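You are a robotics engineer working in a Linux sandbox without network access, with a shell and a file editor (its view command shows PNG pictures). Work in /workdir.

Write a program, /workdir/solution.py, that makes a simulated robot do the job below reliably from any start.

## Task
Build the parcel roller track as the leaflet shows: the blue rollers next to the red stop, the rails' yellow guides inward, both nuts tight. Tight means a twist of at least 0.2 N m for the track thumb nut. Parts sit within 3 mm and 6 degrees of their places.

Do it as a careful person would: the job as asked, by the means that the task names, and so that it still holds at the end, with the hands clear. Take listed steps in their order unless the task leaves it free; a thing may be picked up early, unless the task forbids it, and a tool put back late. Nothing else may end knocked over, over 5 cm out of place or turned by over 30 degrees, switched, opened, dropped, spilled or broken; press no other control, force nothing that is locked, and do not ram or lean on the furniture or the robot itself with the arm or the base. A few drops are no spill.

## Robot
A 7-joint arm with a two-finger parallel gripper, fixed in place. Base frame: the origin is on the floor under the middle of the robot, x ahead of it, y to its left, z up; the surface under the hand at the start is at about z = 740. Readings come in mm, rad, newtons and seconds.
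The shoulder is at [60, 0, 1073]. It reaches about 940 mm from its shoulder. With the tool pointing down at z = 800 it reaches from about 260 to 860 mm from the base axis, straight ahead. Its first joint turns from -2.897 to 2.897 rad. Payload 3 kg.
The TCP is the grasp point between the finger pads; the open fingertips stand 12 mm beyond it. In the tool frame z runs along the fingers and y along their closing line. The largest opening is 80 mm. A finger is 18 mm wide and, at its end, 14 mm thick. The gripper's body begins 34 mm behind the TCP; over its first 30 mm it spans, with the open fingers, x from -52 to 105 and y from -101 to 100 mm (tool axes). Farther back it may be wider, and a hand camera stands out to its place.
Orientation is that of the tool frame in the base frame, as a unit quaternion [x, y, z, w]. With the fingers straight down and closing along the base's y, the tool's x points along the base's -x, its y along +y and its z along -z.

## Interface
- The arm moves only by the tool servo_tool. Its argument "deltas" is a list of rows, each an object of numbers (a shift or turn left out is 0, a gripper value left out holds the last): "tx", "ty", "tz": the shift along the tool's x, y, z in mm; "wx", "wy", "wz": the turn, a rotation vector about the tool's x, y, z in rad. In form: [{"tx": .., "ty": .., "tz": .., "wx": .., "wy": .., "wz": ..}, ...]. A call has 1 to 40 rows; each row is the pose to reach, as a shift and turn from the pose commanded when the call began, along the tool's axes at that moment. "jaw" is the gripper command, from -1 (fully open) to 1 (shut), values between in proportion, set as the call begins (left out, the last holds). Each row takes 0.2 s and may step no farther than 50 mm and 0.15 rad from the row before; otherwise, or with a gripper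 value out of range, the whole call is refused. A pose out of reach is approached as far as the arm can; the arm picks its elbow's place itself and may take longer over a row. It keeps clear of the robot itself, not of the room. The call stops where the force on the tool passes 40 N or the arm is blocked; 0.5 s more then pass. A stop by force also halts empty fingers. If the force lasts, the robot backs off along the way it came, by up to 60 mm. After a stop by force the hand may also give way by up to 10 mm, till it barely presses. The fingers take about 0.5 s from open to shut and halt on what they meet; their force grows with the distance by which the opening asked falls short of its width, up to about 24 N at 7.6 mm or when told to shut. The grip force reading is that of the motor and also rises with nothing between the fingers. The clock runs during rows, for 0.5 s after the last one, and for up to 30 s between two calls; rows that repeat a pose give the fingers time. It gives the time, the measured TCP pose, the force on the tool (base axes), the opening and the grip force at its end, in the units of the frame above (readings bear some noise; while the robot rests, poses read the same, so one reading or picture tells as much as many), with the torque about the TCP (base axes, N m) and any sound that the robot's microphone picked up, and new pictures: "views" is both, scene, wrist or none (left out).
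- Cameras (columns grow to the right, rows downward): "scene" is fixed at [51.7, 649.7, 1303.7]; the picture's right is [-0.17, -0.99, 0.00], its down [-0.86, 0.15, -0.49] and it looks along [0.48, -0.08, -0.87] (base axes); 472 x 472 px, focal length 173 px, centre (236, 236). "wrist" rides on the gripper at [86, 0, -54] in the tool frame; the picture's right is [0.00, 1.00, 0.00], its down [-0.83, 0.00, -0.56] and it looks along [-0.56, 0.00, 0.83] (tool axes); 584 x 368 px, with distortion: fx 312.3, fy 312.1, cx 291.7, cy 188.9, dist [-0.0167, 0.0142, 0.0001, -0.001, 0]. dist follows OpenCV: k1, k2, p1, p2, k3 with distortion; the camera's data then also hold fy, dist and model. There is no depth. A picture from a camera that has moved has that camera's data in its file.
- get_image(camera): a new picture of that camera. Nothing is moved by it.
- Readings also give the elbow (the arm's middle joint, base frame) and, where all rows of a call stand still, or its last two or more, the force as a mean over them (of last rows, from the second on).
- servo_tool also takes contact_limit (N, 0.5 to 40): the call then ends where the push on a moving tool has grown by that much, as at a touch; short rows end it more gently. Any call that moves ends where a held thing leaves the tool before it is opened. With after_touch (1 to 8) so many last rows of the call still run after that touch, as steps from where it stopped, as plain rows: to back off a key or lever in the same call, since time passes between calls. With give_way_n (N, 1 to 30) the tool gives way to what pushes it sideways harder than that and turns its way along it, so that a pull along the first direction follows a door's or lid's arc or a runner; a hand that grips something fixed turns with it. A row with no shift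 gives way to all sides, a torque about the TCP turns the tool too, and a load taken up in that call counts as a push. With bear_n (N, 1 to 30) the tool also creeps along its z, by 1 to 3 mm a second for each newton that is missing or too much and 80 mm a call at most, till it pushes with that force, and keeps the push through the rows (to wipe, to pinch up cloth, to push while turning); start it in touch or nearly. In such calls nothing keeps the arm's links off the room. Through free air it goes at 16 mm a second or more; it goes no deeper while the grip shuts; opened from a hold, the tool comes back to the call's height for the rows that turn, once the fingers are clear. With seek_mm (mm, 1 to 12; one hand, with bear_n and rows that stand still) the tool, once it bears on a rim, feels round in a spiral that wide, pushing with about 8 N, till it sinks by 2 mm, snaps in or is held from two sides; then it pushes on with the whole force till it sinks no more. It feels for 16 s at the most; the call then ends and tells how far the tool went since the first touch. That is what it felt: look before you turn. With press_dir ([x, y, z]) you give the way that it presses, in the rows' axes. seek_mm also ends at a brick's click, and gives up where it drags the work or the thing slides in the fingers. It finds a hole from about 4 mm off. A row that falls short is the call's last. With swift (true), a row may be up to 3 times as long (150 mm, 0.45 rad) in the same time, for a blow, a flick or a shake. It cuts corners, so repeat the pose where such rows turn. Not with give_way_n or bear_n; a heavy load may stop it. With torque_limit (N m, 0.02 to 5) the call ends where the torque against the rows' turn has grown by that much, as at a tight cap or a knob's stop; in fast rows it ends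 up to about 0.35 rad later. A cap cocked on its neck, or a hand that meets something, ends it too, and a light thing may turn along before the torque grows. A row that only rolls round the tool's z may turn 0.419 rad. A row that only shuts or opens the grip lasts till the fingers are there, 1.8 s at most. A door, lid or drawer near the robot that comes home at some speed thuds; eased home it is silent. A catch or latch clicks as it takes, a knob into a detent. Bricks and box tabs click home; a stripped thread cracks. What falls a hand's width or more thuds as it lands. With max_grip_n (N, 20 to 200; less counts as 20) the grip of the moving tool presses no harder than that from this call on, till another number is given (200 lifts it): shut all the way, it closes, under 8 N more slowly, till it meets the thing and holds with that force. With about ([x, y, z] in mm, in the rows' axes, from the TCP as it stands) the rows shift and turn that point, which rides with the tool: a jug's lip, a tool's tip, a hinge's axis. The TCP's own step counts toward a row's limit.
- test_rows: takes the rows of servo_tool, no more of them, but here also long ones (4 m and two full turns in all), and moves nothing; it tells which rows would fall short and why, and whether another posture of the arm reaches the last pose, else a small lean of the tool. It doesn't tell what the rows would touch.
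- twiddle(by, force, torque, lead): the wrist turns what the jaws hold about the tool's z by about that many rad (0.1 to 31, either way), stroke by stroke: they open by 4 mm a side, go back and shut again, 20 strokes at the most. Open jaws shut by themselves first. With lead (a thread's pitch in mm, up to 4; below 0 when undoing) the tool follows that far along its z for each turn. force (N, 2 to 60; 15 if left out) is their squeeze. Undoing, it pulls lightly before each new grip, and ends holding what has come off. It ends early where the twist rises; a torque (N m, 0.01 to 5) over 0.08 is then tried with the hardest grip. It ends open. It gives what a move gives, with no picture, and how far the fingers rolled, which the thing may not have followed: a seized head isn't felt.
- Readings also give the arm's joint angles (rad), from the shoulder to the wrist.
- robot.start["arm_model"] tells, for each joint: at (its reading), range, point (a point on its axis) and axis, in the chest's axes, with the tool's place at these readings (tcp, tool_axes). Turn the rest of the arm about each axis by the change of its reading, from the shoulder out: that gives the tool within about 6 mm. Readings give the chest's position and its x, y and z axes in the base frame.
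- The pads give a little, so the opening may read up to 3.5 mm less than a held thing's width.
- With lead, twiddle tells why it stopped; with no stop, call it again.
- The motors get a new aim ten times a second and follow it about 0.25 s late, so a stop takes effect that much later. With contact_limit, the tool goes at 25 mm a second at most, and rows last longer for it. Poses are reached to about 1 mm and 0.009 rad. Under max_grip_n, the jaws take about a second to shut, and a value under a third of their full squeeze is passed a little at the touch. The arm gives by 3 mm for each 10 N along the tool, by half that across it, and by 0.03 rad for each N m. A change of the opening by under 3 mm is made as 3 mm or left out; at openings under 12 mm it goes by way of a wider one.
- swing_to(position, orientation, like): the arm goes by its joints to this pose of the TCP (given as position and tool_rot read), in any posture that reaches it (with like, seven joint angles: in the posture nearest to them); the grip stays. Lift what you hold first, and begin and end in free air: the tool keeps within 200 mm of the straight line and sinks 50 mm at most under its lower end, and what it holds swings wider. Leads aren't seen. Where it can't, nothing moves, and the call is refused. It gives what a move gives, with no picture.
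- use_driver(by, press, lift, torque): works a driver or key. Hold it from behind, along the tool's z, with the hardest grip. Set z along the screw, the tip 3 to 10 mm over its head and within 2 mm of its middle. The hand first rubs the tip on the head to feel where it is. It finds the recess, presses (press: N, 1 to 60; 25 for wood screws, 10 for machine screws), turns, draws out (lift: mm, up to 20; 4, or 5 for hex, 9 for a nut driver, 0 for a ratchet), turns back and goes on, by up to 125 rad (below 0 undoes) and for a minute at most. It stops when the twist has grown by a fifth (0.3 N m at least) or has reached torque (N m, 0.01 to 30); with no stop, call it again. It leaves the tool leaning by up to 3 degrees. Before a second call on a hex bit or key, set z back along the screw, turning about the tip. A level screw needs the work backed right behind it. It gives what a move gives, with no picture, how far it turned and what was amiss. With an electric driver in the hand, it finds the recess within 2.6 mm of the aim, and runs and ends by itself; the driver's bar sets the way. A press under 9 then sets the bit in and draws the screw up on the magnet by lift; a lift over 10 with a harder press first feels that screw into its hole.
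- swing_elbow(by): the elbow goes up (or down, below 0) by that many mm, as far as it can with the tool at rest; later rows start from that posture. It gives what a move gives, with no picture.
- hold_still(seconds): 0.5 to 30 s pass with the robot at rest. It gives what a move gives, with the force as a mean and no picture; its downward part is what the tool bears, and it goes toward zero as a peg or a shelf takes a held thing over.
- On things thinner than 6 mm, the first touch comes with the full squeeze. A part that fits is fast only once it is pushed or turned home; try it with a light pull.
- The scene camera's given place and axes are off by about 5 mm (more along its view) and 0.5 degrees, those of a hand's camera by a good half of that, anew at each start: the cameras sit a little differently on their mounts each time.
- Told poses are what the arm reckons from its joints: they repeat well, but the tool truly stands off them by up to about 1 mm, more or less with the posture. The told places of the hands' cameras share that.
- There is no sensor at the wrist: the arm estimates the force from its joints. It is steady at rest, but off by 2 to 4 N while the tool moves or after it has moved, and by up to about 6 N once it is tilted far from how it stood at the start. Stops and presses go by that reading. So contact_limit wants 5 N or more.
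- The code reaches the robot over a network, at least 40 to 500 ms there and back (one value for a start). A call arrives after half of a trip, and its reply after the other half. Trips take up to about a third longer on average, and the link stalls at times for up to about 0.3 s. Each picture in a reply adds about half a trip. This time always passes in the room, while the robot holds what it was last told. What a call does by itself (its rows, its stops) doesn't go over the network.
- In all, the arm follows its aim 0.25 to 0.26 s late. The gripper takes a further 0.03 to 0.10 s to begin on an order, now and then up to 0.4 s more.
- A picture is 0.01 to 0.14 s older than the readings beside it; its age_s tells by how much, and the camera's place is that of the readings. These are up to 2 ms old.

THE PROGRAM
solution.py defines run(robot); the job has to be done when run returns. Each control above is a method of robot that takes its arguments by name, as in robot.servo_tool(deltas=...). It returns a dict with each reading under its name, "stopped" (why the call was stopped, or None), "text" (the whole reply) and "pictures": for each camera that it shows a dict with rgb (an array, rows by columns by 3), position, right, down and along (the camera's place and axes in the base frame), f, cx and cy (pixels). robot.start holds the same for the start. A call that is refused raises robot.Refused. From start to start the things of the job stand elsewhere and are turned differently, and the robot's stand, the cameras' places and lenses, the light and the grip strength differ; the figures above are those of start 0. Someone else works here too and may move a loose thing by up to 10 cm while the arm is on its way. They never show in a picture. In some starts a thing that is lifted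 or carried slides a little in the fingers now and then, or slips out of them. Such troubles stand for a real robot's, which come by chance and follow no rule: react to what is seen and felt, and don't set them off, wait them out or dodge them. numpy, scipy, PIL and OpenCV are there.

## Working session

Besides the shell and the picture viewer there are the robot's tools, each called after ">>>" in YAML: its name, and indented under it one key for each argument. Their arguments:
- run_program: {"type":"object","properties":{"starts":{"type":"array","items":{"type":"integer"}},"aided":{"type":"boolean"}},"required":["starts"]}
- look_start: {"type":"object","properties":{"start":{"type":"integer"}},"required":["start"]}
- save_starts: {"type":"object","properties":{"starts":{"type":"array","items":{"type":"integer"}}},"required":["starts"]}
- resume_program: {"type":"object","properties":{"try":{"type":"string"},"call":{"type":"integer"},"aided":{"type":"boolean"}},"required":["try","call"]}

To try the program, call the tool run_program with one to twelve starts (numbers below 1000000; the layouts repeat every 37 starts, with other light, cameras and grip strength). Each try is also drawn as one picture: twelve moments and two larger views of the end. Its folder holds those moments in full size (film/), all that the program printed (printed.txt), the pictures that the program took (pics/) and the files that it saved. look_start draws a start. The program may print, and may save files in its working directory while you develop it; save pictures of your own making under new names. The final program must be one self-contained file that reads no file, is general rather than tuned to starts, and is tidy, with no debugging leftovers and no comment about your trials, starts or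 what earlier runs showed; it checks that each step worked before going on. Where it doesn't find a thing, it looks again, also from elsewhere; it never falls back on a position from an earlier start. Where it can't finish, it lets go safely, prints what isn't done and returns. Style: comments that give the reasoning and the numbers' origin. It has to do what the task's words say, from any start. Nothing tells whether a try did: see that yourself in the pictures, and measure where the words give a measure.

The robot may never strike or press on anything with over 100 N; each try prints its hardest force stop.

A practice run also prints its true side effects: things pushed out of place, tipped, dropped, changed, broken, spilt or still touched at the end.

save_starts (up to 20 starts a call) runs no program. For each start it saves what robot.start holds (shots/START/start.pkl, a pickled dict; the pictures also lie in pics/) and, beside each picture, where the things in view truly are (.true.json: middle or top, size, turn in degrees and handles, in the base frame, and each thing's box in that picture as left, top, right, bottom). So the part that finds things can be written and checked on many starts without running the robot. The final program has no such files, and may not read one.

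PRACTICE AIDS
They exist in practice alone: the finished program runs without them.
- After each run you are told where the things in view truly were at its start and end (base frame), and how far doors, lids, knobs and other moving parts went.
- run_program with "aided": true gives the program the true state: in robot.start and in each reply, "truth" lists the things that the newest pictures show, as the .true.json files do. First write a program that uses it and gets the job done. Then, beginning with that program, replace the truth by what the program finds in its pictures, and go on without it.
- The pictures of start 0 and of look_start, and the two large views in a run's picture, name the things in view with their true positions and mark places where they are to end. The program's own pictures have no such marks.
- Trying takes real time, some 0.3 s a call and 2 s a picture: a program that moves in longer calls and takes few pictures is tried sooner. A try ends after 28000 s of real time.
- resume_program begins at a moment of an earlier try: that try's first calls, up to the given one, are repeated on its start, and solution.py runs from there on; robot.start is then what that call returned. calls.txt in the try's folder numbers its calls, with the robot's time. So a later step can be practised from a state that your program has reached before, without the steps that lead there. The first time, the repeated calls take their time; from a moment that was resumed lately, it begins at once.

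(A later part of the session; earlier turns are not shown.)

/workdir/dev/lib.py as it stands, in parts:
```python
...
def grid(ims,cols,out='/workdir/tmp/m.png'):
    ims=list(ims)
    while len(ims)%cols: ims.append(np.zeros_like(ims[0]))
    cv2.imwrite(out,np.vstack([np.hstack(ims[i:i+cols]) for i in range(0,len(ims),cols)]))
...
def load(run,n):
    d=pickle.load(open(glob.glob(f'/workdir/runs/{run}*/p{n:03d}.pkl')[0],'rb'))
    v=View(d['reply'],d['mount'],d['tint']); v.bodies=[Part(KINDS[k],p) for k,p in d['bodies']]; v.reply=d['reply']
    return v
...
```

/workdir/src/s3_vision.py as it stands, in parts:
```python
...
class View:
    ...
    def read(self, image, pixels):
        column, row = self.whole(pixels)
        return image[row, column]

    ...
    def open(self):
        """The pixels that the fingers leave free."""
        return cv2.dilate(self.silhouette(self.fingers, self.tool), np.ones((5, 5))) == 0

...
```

>>> run_program:
  starts: [123,124,125,126,127,128,129,130,131,132,133,134]

```text
start 123: the program ran to its end; ended at 952 s after 307 calls; force stops 0; side effects: none; picture: runs/031_start123/film.png
truly, at the start (base frame, mm): track frame middle [351.0, 597.0, 769.0], turned -35.0 degrees; bearing block middle [323.0, 290.0, 751.0], turned -44.0 degrees; bearing block middle [397.0, 262.0, 751.0], turned -64.0 degrees; bearing block middle [359.0, 238.0, 751.0], turned -28.0 degrees; bearing block middle [371.0, 291.0, 751.0], turned -62.0 degrees; bearing block middle [431.0, 302.0, 751.0], turned -65.0 degrees; bearing block middle [399.0, 331.0, 751.0], turned -72.0 degrees; bearing block middle [476.0, 450.0, 751.0], turned -29.0 degrees; bearing block middle [439.0, 386.0, 751.0], turned -32.0 degrees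; bearing block middle [468.0, 249.0, 751.0], turned -32.0 degrees; bearing block middle [520.0, 457.0, 751.0], turned -77.0 degrees; steel roller middle [40.0, 718.0, 759.0], turned 35.0 degrees; steel roller middle [86.0, 750.0, 759.0], turned 35.0 degrees; steel roller middle [178.0, 814.0, 759.0], turned 35.0 degrees; blue brake roller middle [-6.0, 686.0, 759.0], turned 35.0 degrees; blue brake roller middle [132.0, 782.0, 759.0], turned 35.0 degrees
truly, at the end (base frame, mm): track frame middle [350.0, 597.0, 769.0], turned -35.0 degrees; bearing block middle [387.0, 650.0, 771.0], turned -35.0 degrees; bearing block middle [305.0, 707.0, 771.0], turned 145.0 degrees; bearing block middle [346.0, 678.0, 771.0], turned -35.0 degrees; bearing block middle [428.0, 621.0, 771.0], turned -35.0 degrees; steel roller middle [351.0, 598.0, 777.0], turned -35.0 degrees; steel roller middle [309.0, 626.0, 777.0], turned -35.0 degrees; steel roller middle [268.0, 655.0, 777.0], turned -35.0 degrees; blue brake roller middle [390.0, 568.0, 777.0], turned -35.0 degrees; guide rail middle [310.0, 538.0, 793.0], turned 145.0 degrees; guide rail middle [391.0, 656.0, 793.0], turned -35.0 degrees; track thumb nut middle [396.0, 663.0, 802.0], turned -68.0 degrees; track thumb nut middle [305.0, 532.0, 802.0], turned -90.0 degrees; track leaflet middle [502.0, 807.0, 873.0], turned -45.0 degrees; ribbed board middle [86.0, 750.0, 745.0], turned -55.0 degrees
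far rail: things are no longer where they were
The track is built and both nuts are tight.

start 124: the program ran to its end; ended at 1003 s after 327 calls; force stops 0; side effects: none; picture: runs/031_start124/film.png
truly, at the start (base frame, mm): track frame middle [379.0, 612.0, 769.0], turned -42.0 degrees; bearing block middle [440.0, 178.0, 751.0], turned -41.0 degrees; bearing block middle [375.0, 356.0, 751.0], turned -19.0 degrees; bearing block middle [424.0, 222.0, 751.0], turned -51.0 degrees; bearing block middle [385.0, 397.0, 751.0], turned -9.0 degrees; bearing block middle [556.0, 406.0, 751.0], turned -14.0 degrees; bearing block middle [399.0, 298.0, 751.0], turned -54.0 degrees; bearing block middle [433.0, 405.0, 751.0], turned -47.0 degrees; steel roller middle [23.0, 691.0, 759.0], turned 45.0 degrees; steel roller middle [63.0, 730.0, 759.0], turned 45.0 degrees; steel roller middle [142.0, 810.0, 759.0], turned 45.0 degrees; blue brake roller middle [-16.0, 651.0, 759.0], turned 45.0 degrees; blue brake roller middle [102.0, 770.0, 759.0], turned 45.0 degrees; guide rail middle [166.0, 455.0, 751.0], turned -40.0 degrees; guide rail middle [251.0, 502.0, 751.0], turned -40.0 degrees; red end stop middle [553.0, 342.0, 771.0], turned 40.0 degrees
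truly, at the end (base frame, mm): track frame middle [378.0, 611.0, 769.0], turned -42.0 degrees; bearing block middle [347.0, 725.0, 771.0], turned 138.0 degrees; bearing block middle [459.0, 625.0, 771.0], turned -42.0 degrees; bearing block middle [421.0, 659.0, 771.0], turned -42.0 degrees; bearing block middle [384.0, 692.0, 771.0], turned -42.0 degrees; steel roller middle [379.0, 611.0, 777.0], turned -42.0 degrees; steel roller middle [342.0, 644.0, 777.0], turned -42.0 degrees; steel roller middle [305.0, 678.0, 777.0], turned -42.0 degrees; blue brake roller middle [416.0, 577.0, 777.0], turned -42.0 degrees; guide rail middle [330.0, 557.0, 793.0], turned 138.0 degrees; guide rail middle [426.0, 665.0, 793.0], turned -42.0 degrees; track thumb nut middle [325.0, 552.0, 802.0], turned 16.0 degrees; track thumb nut middle [432.0, 671.0, 802.0], turned -23.0 degrees; track leaflet middle [494.0, 827.0, 873.0], turned -41.0 degrees; ribbed board middle [62.0, 730.0, 745.0], turned -45.0 degrees
The track is built and both nuts are tight.

start 125: the program ran to its end; ended at 1212 s after 401 calls; force stops 0; side effects: none; picture: runs/031_start125/film.png
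truly, at the start (base frame, mm): track frame middle [342.0, 586.0, 769.0], turned -40.0 degrees; bearing block middle [348.0, 307.0, 751.0], turned -56.0 degrees; bearing block middle [381.0, 216.0, 751.0], turned -39.0 degrees; bearing block middle [467.0, 198.0, 751.0], turned -75.0 degrees; bearing block middle [357.0, 346.0, 751.0], turned -55.0 degrees; bearing block middle [304.0, 278.0, 751.0], turned -38.0 degrees; bearing block middle [421.0, 229.0, 751.0], turned -23.0 degrees; bearing block middle [498.0, 447.0, 751.0], turned -80.0 degrees; bearing block middle [452.0, 341.0, 751.0], turned -37.0 degrees; bearing block middle [449.0, 293.0, 751.0], turned -14.0 degrees; bearing block middle [549.0, 450.0, 751.0], turned -42.0 degrees; steel roller middle [68.0, 683.0, 759.0], turned 46.0 degrees; steel roller middle [106.0, 723.0, 759.0], turned 46.0 degrees; steel roller middle [184.0, 805.0, 759.0], turned 46.0 degrees; blue brake roller middle [29.0, 642.0, 759.0], turned 46.0 degrees; blue brake roller middle [145.0, 764.0, 759.0], turned 46.0 degrees
truly, at the end (base frame, mm): track frame middle [342.0, 586.0, 769.0], turned -40.0 degrees; bearing block middle [306.0, 699.0, 771.0], turned -40.0 degrees; bearing block middle [345.0, 667.0, 771.0], turned -40.0 degrees; bearing block middle [422.0, 603.0, 771.0], turned -40.0 degrees; bearing block middle [383.0, 635.0, 771.0], turned -40.0 degrees; steel roller middle [343.0, 586.0, 777.0], turned -40.0 degrees; steel roller middle [304.0, 617.0, 777.0], turned -40.0 degrees; steel roller middle [265.0, 650.0, 777.0], turned -40.0 degrees; blue brake roller middle [380.0, 554.0, 777.0], turned -40.0 degrees; blue brake roller middle [420.0, 522.0, 777.0], turned -40.0 degrees; guide rail middle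 [297.0, 530.0, 793.0], turned 140.0 degrees; guide rail middle [388.0, 642.0, 793.0], turned -40.0 degrees; red end stop middle [442.0, 503.0, 777.0], turned -39.0 degrees; track thumb nut middle [393.0, 647.0, 802.0], turned -98.0 degrees; track thumb nut middle [291.0, 524.0, 802.0], turned -66.0 degrees; ribbed board middle [106.0, 723.0, 745.0], turned -44.0 degrees
block at 0 in the near wall: things are no longer where they were
red stop: the part slipped out of the fingers
red stop: things are no longer where they were
red stop: things are no longer where they were
The track is built and both nuts are tight.

start 126: the program ran to its end; ended at 1012 s after 322 calls; force stops 0; side effects: none; picture: runs/031_start126/film.png
truly, at the start (base frame, mm): track frame middle [339.0, 615.0, 769.0], turned -47.0 degrees; bearing block middle [442.0, 238.0, 751.0], turned -42.0 degrees; bearing block middle [513.0, 456.0, 751.0], turned -14.0 degrees; bearing block middle [487.0, 352.0, 751.0], turned -78.0 degrees; bearing block middle [467.0, 386.0, 751.0], turned -34.0 degrees; steel roller middle [76.0, 691.0, 759.0], turned 58.0 degrees; steel roller middle [105.0, 738.0, 759.0], turned 58.0 degrees; steel roller middle [165.0, 833.0, 759.0], turned 58.0 degrees; blue brake roller middle [46.0, 643.0, 759.0], turned 58.0 degrees; blue brake roller middle [135.0, 786.0, 759.0], turned 58.0 degrees; guide rail middle [162.0, 428.0, 751.0], turned -44.0 degrees; guide rail middle [270.0, 455.0, 751.0], turned -40.0 degrees; red end stop middle [545.0, 394.0, 771.0], turned 54.0 degrees; track thumb nut middle [545.0, 507.0, 756.0], turned -6.0 degrees; track thumb nut middle [638.0, 403.0, 756.0], turned -32.0 degrees; hand scanner middle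 [564.0, 140.0, 751.0], turned -43.0 degrees
truly, at the end (base frame, mm): track frame middle [338.0, 615.0, 769.0], turned -47.0 degrees; bearing block middle [419.0, 622.0, 771.0], turned -47.0 degrees; bearing block middle [385.0, 659.0, 771.0], turned -47.0 degrees; bearing block middle [351.0, 696.0, 771.0], turned -47.0 degrees; bearing block middle [318.0, 732.0, 771.0], turned 133.0 degrees; steel roller middle [339.0, 615.0, 777.0], turned -47.0 degrees; steel roller middle [305.0, 652.0, 777.0], turned -47.0 degrees; steel roller middle [271.0, 689.0, 777.0], turned -47.0 degrees; blue brake roller middle [372.0, 579.0, 777.0], turned -47.0 degrees; guide rail middle [286.0, 566.0, 793.0], turned 133.0 degrees; guide rail middle [392.0, 664.0, 793.0], turned -47.0 degrees; track thumb nut middle [280.0, 561.0, 802.0], turned -26.0 degrees; track thumb nut middle [397.0, 669.0, 802.0], turned -53.0 degrees; ribbed board middle [105.0, 738.0, 745.0], turned -32.0 degrees; track leaflet middle [515.0, 831.0, 873.0], turned -44.0 degrees
far nut: things are no longer where they were
The track is built and both nuts are tight.

start 127: the program ran to its end; ended at 1005 s after 334 calls; force stops 0; side effects: none; picture: runs/031_start127/film.png
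truly, at the start (base frame, mm): track frame middle [677.0, 177.0, 769.0], turned -76.0 degrees; bearing block middle [463.0, -45.0, 751.0], turned -70.0 degrees; bearing block middle [425.0, -59.0, 751.0], turned -112.0 degrees; bearing block middle [436.0, -110.0, 751.0], turned -62.0 degrees; bearing block middle [407.0, 104.0, 751.0], turned -95.0 degrees; bearing block middle [470.0, -118.0, 751.0], turned -82.0 degrees; bearing block middle [502.0, -75.0, 751.0], turned -101.0 degrees; bearing block middle [509.0, -7.0, 751.0], turned -99.0 degrees; bearing block middle [664.0, -34.0, 751.0], turned -116.0 degrees; bearing block middle [582.0, -81.0, 751.0], turned -72.0 degrees; bearing block middle [635.0, -74.0, 751.0], turned -99.0 degrees; steel roller middle [598.0, 481.0, 759.0], turned 2.0 degrees; steel roller middle [654.0, 484.0, 759.0], turned 2.0 degrees; steel roller middle [766.0, 488.0, 759.0], turned 2.0 degrees; blue brake roller middle [542.0, 479.0, 759.0], turned 2.0 degrees; blue brake roller middle [710.0, 486.0, 759.0], turned 2.0 degrees
truly, at the end (base frame, mm): track frame middle [676.0, 177.0, 769.0], turned -76.0 degrees; bearing block middle [751.0, 143.0, 771.0], turned -76.0 degrees; bearing block middle [727.0, 241.0, 771.0], turned -76.0 degrees; bearing block middle [738.0, 192.0, 771.0], turned -76.0 degrees; bearing block middle [714.0, 289.0, 771.0], turned -76.0 degrees; steel roller middle [676.0, 177.0, 777.0], turned -76.0 degrees; steel roller middle [664.0, 226.0, 777.0], turned -76.0 degrees; steel roller middle [652.0, 274.0, 777.0], turned 104.0 degrees; blue brake roller middle [689.0, 129.0, 777.0], turned -77.0 degrees; blue brake roller middle [700.0, 79.0, 777.0], turned -76.0 degrees; guide rail middle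 [606.0, 160.0, 793.0], turned 104.0 degrees; guide rail middle [746.0, 194.0, 793.0], turned -76.0 degrees; red end stop middle [707.0, 51.0, 777.0], turned 104.0 degrees; track thumb nut middle [598.0, 158.0, 802.0], turned -42.0 degrees; track thumb nut middle [754.0, 196.0, 802.0], turned -137.0 degrees; track leaflet middle [955.0, 153.0, 873.0], turned -89.0 degrees
block at 0 in the far wall: things are no longer where they were
The track is built and both nuts are tight.

start 128: the program ran to its end; ended at 942 s after 336 calls; force stops 0; side effects: none; picture: runs/031_start128/film.png
truly, at the start (base frame, mm): track frame middle [349.0, 577.0, 769.0], turned -37.0 degrees; bearing block middle [339.0, 282.0, 751.0], turned -40.0 degrees; bearing block middle [381.0, 252.0, 751.0], turned -23.0 degrees; bearing block middle [405.0, 349.0, 751.0], turned -75.0 degrees; bearing block middle [552.0, 302.0, 751.0], turned -73.0 degrees; bearing block middle [436.0, 391.0, 751.0], turned -43.0 degrees; bearing block middle [366.0, 320.0, 751.0], turned -54.0 degrees; bearing block middle [463.0, 436.0, 751.0], turned -41.0 degrees; steel roller middle [124.0, 718.0, 759.0], turned 50.0 degrees; steel roller middle [160.0, 760.0, 759.0], turned 50.0 degrees; steel roller middle [233.0, 846.0, 759.0], turned 50.0 degrees; blue brake roller middle [88.0, 675.0, 759.0], turned 50.0 degrees; blue brake roller middle [196.0, 803.0, 759.0], turned 50.0 degrees; guide rail middle [131.0, 474.0, 751.0], turned -44.0 degrees; guide rail middle [262.0, 447.0, 751.0], turned -46.0 degrees; red end stop middle [499.0, 364.0, 771.0], turned 23.0 degrees
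truly, at the end (base frame, mm): track frame middle [349.0, 577.0, 769.0], turned -37.0 degrees; bearing block middle [348.0, 658.0, 771.0], turned -37.0 degrees; bearing block middle [428.0, 598.0, 771.0], turned -37.0 degrees; bearing block middle [388.0, 628.0, 771.0], turned -37.0 degrees; bearing block middle [309.0, 688.0, 771.0], turned -37.0 degrees; steel roller middle [349.0, 577.0, 777.0], turned -37.0 degrees; steel roller middle [309.0, 608.0, 777.0], turned -37.0 degrees; steel roller middle [270.0, 638.0, 777.0], turned -37.0 degrees; blue brake roller middle [389.0, 547.0, 777.0], turned -37.0 degrees; blue brake roller middle [430.0, 517.0, 777.0], turned -37.0 degrees; guide rail middle [393.0, 634.0, 793.0], turned -37.0 degrees; guide rail middle [306.0, 519.0, 793.0], turned 143.0 degrees; red end stop middle [453.0, 499.0, 777.0], turned -37.0 degrees; track thumb nut middle [301.0, 513.0, 802.0], turned 18.0 degrees; track thumb nut middle [397.0, 641.0, 802.0], turned -52.0 degrees; ribbed board middle [160.0, 760.0, 745.0], turned -40.0 degrees
The track is built and both nuts are tight.

start 129: the program ran to its end; ended at 997 s after 318 calls; force stops 0; side effects: none; picture: runs/031_start129/film.png
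truly, at the start (base frame, mm): track frame middle [374.0, 603.0, 769.0], turned -47.0 degrees; bearing block middle [335.0, 371.0, 751.0], turned -37.0 degrees; bearing block middle [354.0, 308.0, 751.0], turned -29.0 degrees; bearing block middle [506.0, 249.0, 751.0], turned -48.0 degrees; bearing block middle [374.0, 377.0, 751.0], turned -61.0 degrees; bearing block middle [379.0, 250.0, 751.0], turned -60.0 degrees; bearing block middle [436.0, 287.0, 751.0], turned -35.0 degrees; bearing block middle [424.0, 402.0, 751.0], turned -62.0 degrees; bearing block middle [325.0, 282.0, 751.0], turned -87.0 degrees; bearing block middle [447.0, 337.0, 751.0], turned -47.0 degrees; bearing block middle [461.0, 447.0, 751.0], turned -22.0 degrees; steel roller middle [33.0, 668.0, 759.0], turned 32.0 degrees; steel roller middle [81.0, 697.0, 759.0], turned 32.0 degrees; steel roller middle [176.0, 756.0, 759.0], turned 32.0 degrees; blue brake roller middle [-14.0, 638.0, 759.0], turned 32.0 degrees; blue brake roller middle [129.0, 727.0, 759.0], turned 32.0 degrees
truly, at the end (base frame, mm): track frame middle [374.0, 603.0, 769.0], turned -47.0 degrees; bearing block middle [455.0, 610.0, 771.0], turned -47.0 degrees; bearing block middle [420.0, 647.0, 771.0], turned -47.0 degrees; bearing block middle [386.0, 684.0, 771.0], turned -47.0 degrees; bearing block middle [352.0, 720.0, 771.0], turned 133.0 degrees; steel roller middle [374.0, 603.0, 777.0], turned -47.0 degrees; steel roller middle [340.0, 639.0, 777.0], turned -47.0 degrees; steel roller middle [306.0, 677.0, 777.0], turned -47.0 degrees; blue brake roller middle [408.0, 567.0, 777.0], turned -47.0 degrees; guide rail middle [321.0, 555.0, 793.0], turned 133.0 degrees; guide rail middle [426.0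, 652.0, 793.0], turned -47.0 degrees; red end stop middle [462.0, 508.0, 777.0], turned -47.0 degrees; track thumb nut middle [315.0, 549.0, 802.0], turned -22.0 degrees; track thumb nut middle [432.0, 658.0, 802.0], turned -71.0 degrees; track leaflet middle [536.0, 792.0, 873.0], turned -46.0 degrees; ribbed board middle [83.0, 698.0, 745.0], turned -58.0 degrees
The track is built and both nuts are tight.

start 130: the program ran to its end; ended at 1073 s after 337 calls; force stops 0; side effects: none; picture: runs/031_start130/film.png
truly, at the start (base frame, mm): track frame middle [337.0, 617.0, 769.0], turned -42.0 degrees; bearing block middle [338.0, 298.0, 751.0], turned -47.0 degrees; bearing block middle [365.0, 228.0, 751.0], turned -40.0 degrees; bearing block middle [565.0, 238.0, 751.0], turned -80.0 degrees; bearing block middle [426.0, 436.0, 751.0], turned -61.0 degrees; bearing block middle [381.0, 348.0, 751.0], turned -50.0 degrees; bearing block middle [470.0, 241.0, 751.0], turned -53.0 degrees; bearing block middle [410.0, 362.0, 751.0], turned -37.0 degrees; bearing block middle [394.0, 282.0, 751.0], turned -68.0 degrees; bearing block middle [450.0, 378.0, 751.0], turned -50.0 degrees; bearing block middle [448.0, 459.0, 751.0], turned -60.0 degrees; steel roller middle [59.0, 667.0, 759.0], turned 51.0 degrees; steel roller middle [94.0, 710.0, 759.0], turned 51.0 degrees; steel roller middle [165.0, 797.0, 759.0], turned 51.0 degrees; blue brake roller middle [24.0, 623.0, 759.0], turned 51.0 degrees; blue brake roller middle [130.0, 754.0, 759.0], turned 51.0 degrees
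truly, at the end (base frame, mm): track frame middle [336.0, 617.0, 769.0], turned -42.0 degrees; bearing block middle [379.0, 664.0, 771.0], turned -42.0 degrees; bearing block middle [416.0, 631.0, 771.0], turned -42.0 degrees; bearing block middle [342.0, 698.0, 771.0], turned -42.0 degrees; bearing block middle [304.0, 731.0, 771.0], turned -42.0 degrees; steel roller middle [336.0, 617.0, 777.0], turned -42.0 degrees; steel roller middle [299.0, 651.0, 777.0], turned -42.0 degrees; steel roller middle [262.0, 683.0, 777.0], turned -42.0 degrees; blue brake roller middle [373.0, 584.0, 777.0], turned -42.0 degrees; blue brake roller middle [410.0, 549.0, 777.0], turned -42.0 degrees; guide rail middle [289.0, 563.0, 793.0], turned 138.0 degrees; guide rail middle [384.0, 670.0, 793.0], turned -42.0 degrees; track thumb nut middle [283.0, 557.0, 802.0], turned -12.0 degrees; track thumb nut middle [390.0, 676.0, 802.0], turned -83.0 degrees; ribbed board middle [94.0, 710.0, 745.0], turned -39.0 degrees; track leaflet middle [579.0, 711.0, 873.0], turned -47.0 degrees
The track is built and both nuts are tight.

start 131: the program ran to its end; ended at 972 s after 341 calls; force stops 0; side effects: none; picture: runs/031_start131/film.png
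truly, at the start (base frame, mm): track frame middle [370.0, 595.0, 769.0], turned -49.0 degrees; bearing block middle [335.0, 271.0, 751.0], turned -75.0 degrees; bearing block middle [354.0, 409.0, 751.0], turned -35.0 degrees; bearing block middle [494.0, 200.0, 751.0], turned -32.0 degrees; bearing block middle [366.0, 298.0, 751.0], turned -40.0 degrees; bearing block middle [405.0, 330.0, 751.0], turned -4.0 degrees; bearing block middle [373.0, 244.0, 751.0], turned -80.0 degrees; bearing block middle [436.0, 394.0, 751.0], turned -45.0 degrees; bearing block middle [448.0, 349.0, 751.0], turned -61.0 degrees; bearing block middle [582.0, 371.0, 751.0], turned -63.0 degrees; bearing block middle [348.0, 363.0, 751.0], turned -30.0 degrees; steel roller middle [73.0, 689.0, 759.0], turned 48.0 degrees; steel roller middle [110.0, 730.0, 759.0], turned 48.0 degrees; steel roller middle [185.0, 814.0, 759.0], turned 48.0 degrees; blue brake roller middle [35.0, 647.0, 759.0], turned 48.0 degrees; blue brake roller middle [148.0, 772.0, 759.0], turned 48.0 degrees
truly, at the end (base frame, mm): track frame middle [370.0, 595.0, 769.0], turned -49.0 degrees; bearing block middle [386.0, 674.0, 771.0], turned -50.0 degrees; bearing block middle [451.0, 598.0, 771.0], turned -49.0 degrees; bearing block middle [353.0, 712.0, 771.0], turned -49.0 degrees; bearing block middle [418.0, 637.0, 771.0], turned -49.0 degrees; steel roller middle [370.0, 595.0, 777.0], turned -49.0 degrees; steel roller middle [338.0, 633.0, 777.0], turned -50.0 degrees; steel roller middle [305.0, 670.0, 777.0], turned -49.0 degrees; blue brake roller middle [403.0, 556.0, 777.0], turned -49.0 degrees; guide rail middle [315.0, 547.0, 793.0], turned 131.0 degrees; guide rail middle [424.0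, 641.0, 793.0], turned -49.0 degrees; track thumb nut middle [309.0, 543.0, 802.0], turned -17.0 degrees; track thumb nut middle [430.0, 647.0, 802.0], turned -90.0 degrees; track leaflet middle [490.0, 820.0, 873.0], turned -39.0 degrees; ribbed board middle [110.0, 730.0, 745.0], turned -42.0 degrees
The track is built and both nuts are tight.

start 132: the program ran to its end; ended at 134 s after 30 calls; force stops 0; side effects: none; picture: runs/031_start132/film.png
truly, at the start (base frame, mm): track frame middle [351.0, 572.0, 769.0], turned -40.0 degrees; bearing block middle [315.0, 271.0, 751.0], turned -53.0 degrees; bearing block middle [344.0, 291.0, 751.0], turned -68.0 degrees; bearing block middle [372.0, 362.0, 751.0], turned -54.0 degrees; bearing block middle [417.0, 335.0, 751.0], turned -47.0 degrees; bearing block middle [547.0, 290.0, 751.0], turned -10.0 degrees; bearing block middle [426.0, 369.0, 751.0], turned -61.0 degrees; bearing block middle [453.0, 302.0, 751.0], turned -31.0 degrees; bearing block middle [501.0, 280.0, 751.0], turned -24.0 degrees; bearing block middle [462.0, 428.0, 751.0], turned -42.0 degrees; steel roller middle [113.0, 739.0, 759.0], turned 40.0 degrees; steel roller middle [156.0, 774.0, 759.0], turned 40.0 degrees; steel roller middle [243.0, 846.0, 759.0], turned 40.0 degrees; blue brake roller middle [70.0, 703.0, 759.0], turned 40.0 degrees; blue brake roller middle [199.0, 810.0, 759.0], turned 40.0 degrees; guide rail middle [209.0, 411.0, 751.0], turned -37.0 degrees
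truly, at the end (base frame, mm): track frame middle [351.0, 572.0, 769.0], turned -40.0 degrees; steel roller middle [113.0, 739.0, 759.0], turned 40.0 degrees; steel roller middle [156.0, 774.0, 759.0], turned 40.0 degrees; steel roller middle [243.0, 846.0, 759.0], turned 40.0 degrees; blue brake roller middle [70.0, 703.0, 759.0], turned 40.0 degrees; blue brake roller middle [199.0, 810.0, 759.0], turned 40.0 degrees; guide rail middle [209.0, 411.0, 751.0], turned -37.0 degrees; guide rail middle [243.0, 483.0, 751.0], turned -45.0 degrees; red end stop middle [573.0, 342.0, 771.0], turned 40.0 degrees; track thumb nut middle [518.0, 432.0, 756.0], turned -58.0 degrees; track thumb nut middle [491.0, 369.0, 756.0], turned -11.0 degrees
Stopping: the frame is nowhere to be seen
Not done: block at 0 in the far wall; block at -50 in the far wall; block at 50 in the far wall; block at -100 in the far wall; block at 100 in the far wall; block at 0 in the near wall; block at -50 in the near wall; block at 50 in the near wall; block at -100 in the near wall; block at 100 in the near wall; steel roller at 0; steel roller at -50; steel roller at -100; blue roller at 50; blue roller at 100; red stop; far rail; near rail; far nut; near nut

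start 133: the program ran to its end; ended at 989 s after 315 calls; force stops 0; side effects: none; picture: runs/031_start133/film.png
truly, at the start (base frame, mm): track frame middle [365.0, 627.0, 769.0], turned -45.0 degrees; bearing block middle [517.0, 256.0, 751.0], turned -44.0 degrees; bearing block middle [351.0, 241.0, 751.0], turned -24.0 degrees; bearing block middle [389.0, 291.0, 751.0], turned -61.0 degrees; bearing block middle [360.0, 355.0, 751.0], turned -40.0 degrees; bearing block middle [449.0, 298.0, 751.0], turned -79.0 degrees; bearing block middle [522.0, 448.0, 751.0], turned -35.0 degrees; bearing block middle [447.0, 386.0, 751.0], turned -50.0 degrees; bearing block middle [429.0, 225.0, 751.0], turned -71.0 degrees; steel roller middle [80.0, 693.0, 759.0], turned 65.0 degrees; steel roller middle [104.0, 744.0, 759.0], turned 65.0 degrees; steel roller middle [151.0, 845.0, 759.0], turned 65.0 degrees; blue brake roller middle [57.0, 642.0, 759.0], turned 65.0 degrees; blue brake roller middle [128.0, 795.0, 759.0], turned 65.0 degrees; guide rail middle [184.0, 441.0, 751.0], turned -53.0 degrees; guide rail middle [239.0, 504.0, 751.0], turned -41.0 degrees
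truly, at the end (base frame, mm): track frame middle [365.0, 627.0, 769.0], turned -45.0 degrees; bearing block middle [339.0, 743.0, 771.0], turned 135.0 degrees; bearing block middle [411.0, 672.0, 771.0], turned -45.0 degrees; bearing block middle [445.0, 637.0, 771.0], turned -45.0 degrees; bearing block middle [375.0, 708.0, 771.0], turned -45.0 degrees; steel roller middle [365.0, 628.0, 777.0], turned -45.0 degrees; steel roller middle [330.0, 662.0, 777.0], turned -45.0 degrees; steel roller middle [295.0, 698.0, 777.0], turned -45.0 degrees; blue brake roller middle [401.0, 592.0, 777.0], turned -45.0 degrees; guide rail middle [315.0, 576.0, 793.0], turned 135.0 degrees; guide rail middle [416.0, 679.0, 793.0], turned -45.0 degrees; red end stop middle [457.0, 536.0, 777.0], turned 135.0 degrees; track thumb nut middle [309.0, 570.0, 802.0], turned -84.0 degrees; track thumb nut middle [422.0, 684.0, 802.0], turned -68.0 degrees; ribbed board middle [104.0, 743.0, 745.0], turned -25.0 degrees; track leaflet middle [586.0, 743.0, 873.0], turned -47.0 degrees
block at -50 in the near wall: things are no longer where they were
The track is built and both nuts are tight.

start 134: the program ran to its end; ended at 920 s after 323 calls; force stops 0; side effects: none; picture: runs/031_start134/film.png
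truly, at the start (base frame, mm): track frame middle [358.0, 608.0, 769.0], turned -39.0 degrees; bearing block middle [275.0, 327.0, 751.0], turned -65.0 degrees; bearing block middle [362.0, 254.0, 751.0], turned -55.0 degrees; bearing block middle [317.0, 269.0, 751.0], turned -9.0 degrees; bearing block middle [349.0, 292.0, 751.0], turned -32.0 degrees; bearing block middle [413.0, 274.0, 751.0], turned -35.0 degrees; bearing block middle [577.0, 286.0, 751.0], turned -15.0 degrees; bearing block middle [417.0, 375.0, 751.0], turned -29.0 degrees; bearing block middle [541.0, 387.0, 751.0], turned -72.0 degrees; bearing block middle [459.0, 231.0, 751.0], turned -17.0 degrees; bearing block middle [547.0, 465.0, 751.0], turned -35.0 degrees; steel roller middle [82.0, 695.0, 759.0], turned 54.0 degrees; steel roller middle [114.0, 741.0, 759.0], turned 54.0 degrees; steel roller middle [180.0, 832.0, 759.0], turned 54.0 degrees; blue brake roller middle [49.0, 650.0, 759.0], turned 54.0 degrees; blue brake roller middle [147.0, 786.0, 759.0], turned 54.0 degrees
truly, at the end (base frame, mm): track frame middle [358.0, 607.0, 769.0], turned -39.0 degrees; bearing block middle [436.0, 626.0, 771.0], turned -39.0 degrees; bearing block middle [321.0, 720.0, 771.0], turned 141.0 degrees; bearing block middle [359.0, 688.0, 771.0], turned -39.0 degrees; bearing block middle [398.0, 657.0, 771.0], turned -39.0 degrees; steel roller middle [357.0, 608.0, 777.0], turned -39.0 degrees; steel roller middle [318.0, 639.0, 777.0], turned -39.0 degrees; steel roller middle [280.0, 670.0, 777.0], turned -39.0 degrees; blue brake roller middle [397.0, 576.0, 777.0], turned -39.0 degrees; guide rail middle [312.0, 552.0, 793.0], turned 141.0 degrees; guide rail middle [403.0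, 662.0, 793.0], turned -39.0 degrees; red end stop middle [458.0, 526.0, 777.0], turned -39.0 degrees; track thumb nut middle [408.0, 669.0, 802.0], turned -130.0 degrees; track thumb nut middle [307.0, 545.0, 802.0], turned -103.0 degrees; track leaflet middle [548.0, 755.0, 873.0], turned -43.0 degrees; ribbed board middle [116.0, 742.0, 745.0], turned -36.0 degrees
The track is built and both nuts are tight.
```

```bash
cd /workdir; cut -c1-200 runs/031_start132/log.txt; cat > tmp/t11.py <<'E'
exec(open('/workdir/dev/lib.py').read())
grid([load('031_start132',n).rgb[:,:,::-1].astype('u1') for n in range(1,7)],3)
E
python tmp/t11.py; grep -h "calibrated" runs/02[3-9]*/log.txt runs/03*/log.txt | sed -E 's/.*\] \((.*)\) \[.*/\1/' | awk '{m=($1>$2)?$1:$2; d=($1>$2)?$1-$2:$2-$1; print m"/"d}' | sort | head -30 | tr '\n' ' '
```

```text
[p1]frame? [343.90 560.76 743.00] 0.49 ((0.57 1.00 0.00 0.62))
[p2][p3][p4][p5]calibrated [90.42 -2.97 -55.21] (0.35 0.29) [348.03 564.54 739.27] -42.86
[p6]frame? [343.41 564.14 743.00] 0.53 ((0.53 1.00 0.00 1.00))
[p7][p8][p9][p10]calibrated [92.48 25.88 -44.39] (0.29 0.31) [347.31 565.51 739.89] 126.72
[p11][p12]frame? [343.01 560.81 743.00] 0.63 ((0.63 1.00 0.00 0.92))
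[p13]  untwist [-0.35 -0.20 1.50 2.18 0.24 0.98 -0.17]
  untwisted [0.72 -0.01 0.47 2.19 0.01 0.96 0.00] None
[p14][p15][p16]calibrated [86.36 -9.40 -54.23] (0.30 0.26) [348.31 564.60 739.56] -41.90
[p17]frame? [339.27 562.79 743.00] 0.59 ((0.59 0.94 0.00 1.00))
[p18]  untwist [-0.64 0.05 1.84 2.19 -0.06 0.96 0.04]
  untwisted [0.84 -0.02 0.35 2.19 0.00 0.96 0.00] None
[p19][p20][p21]calibrated [85.12 -12.13 -51.80] (0.30 0.25) [344.94 567.53 739.71] -41.42
[p22]NOT DONE the frame is nowhere to be seen
0.29/0.03 0.30/0.04 0.30/0.05 0.31/0.02 0.35/0.06 0.47/0.04 0.80/0.11 0.82/0.1 0.83/0.08 0.84/0.1 0.84/0.12 0.84/0.12 0.85/0.12 0.86/0.09 0.87/0.11 0.87/0.12 0.87/0.12 0.88/0.1 0.88/0.11 0.88/0.11 0.88/0.12 0.88/0.12 0.88/0.14 0.88/0.14 0.89/0.11 0.89/0.12 0.89/0.13 0.89/0.13 0.89/0.13 0.90/0.11 
```

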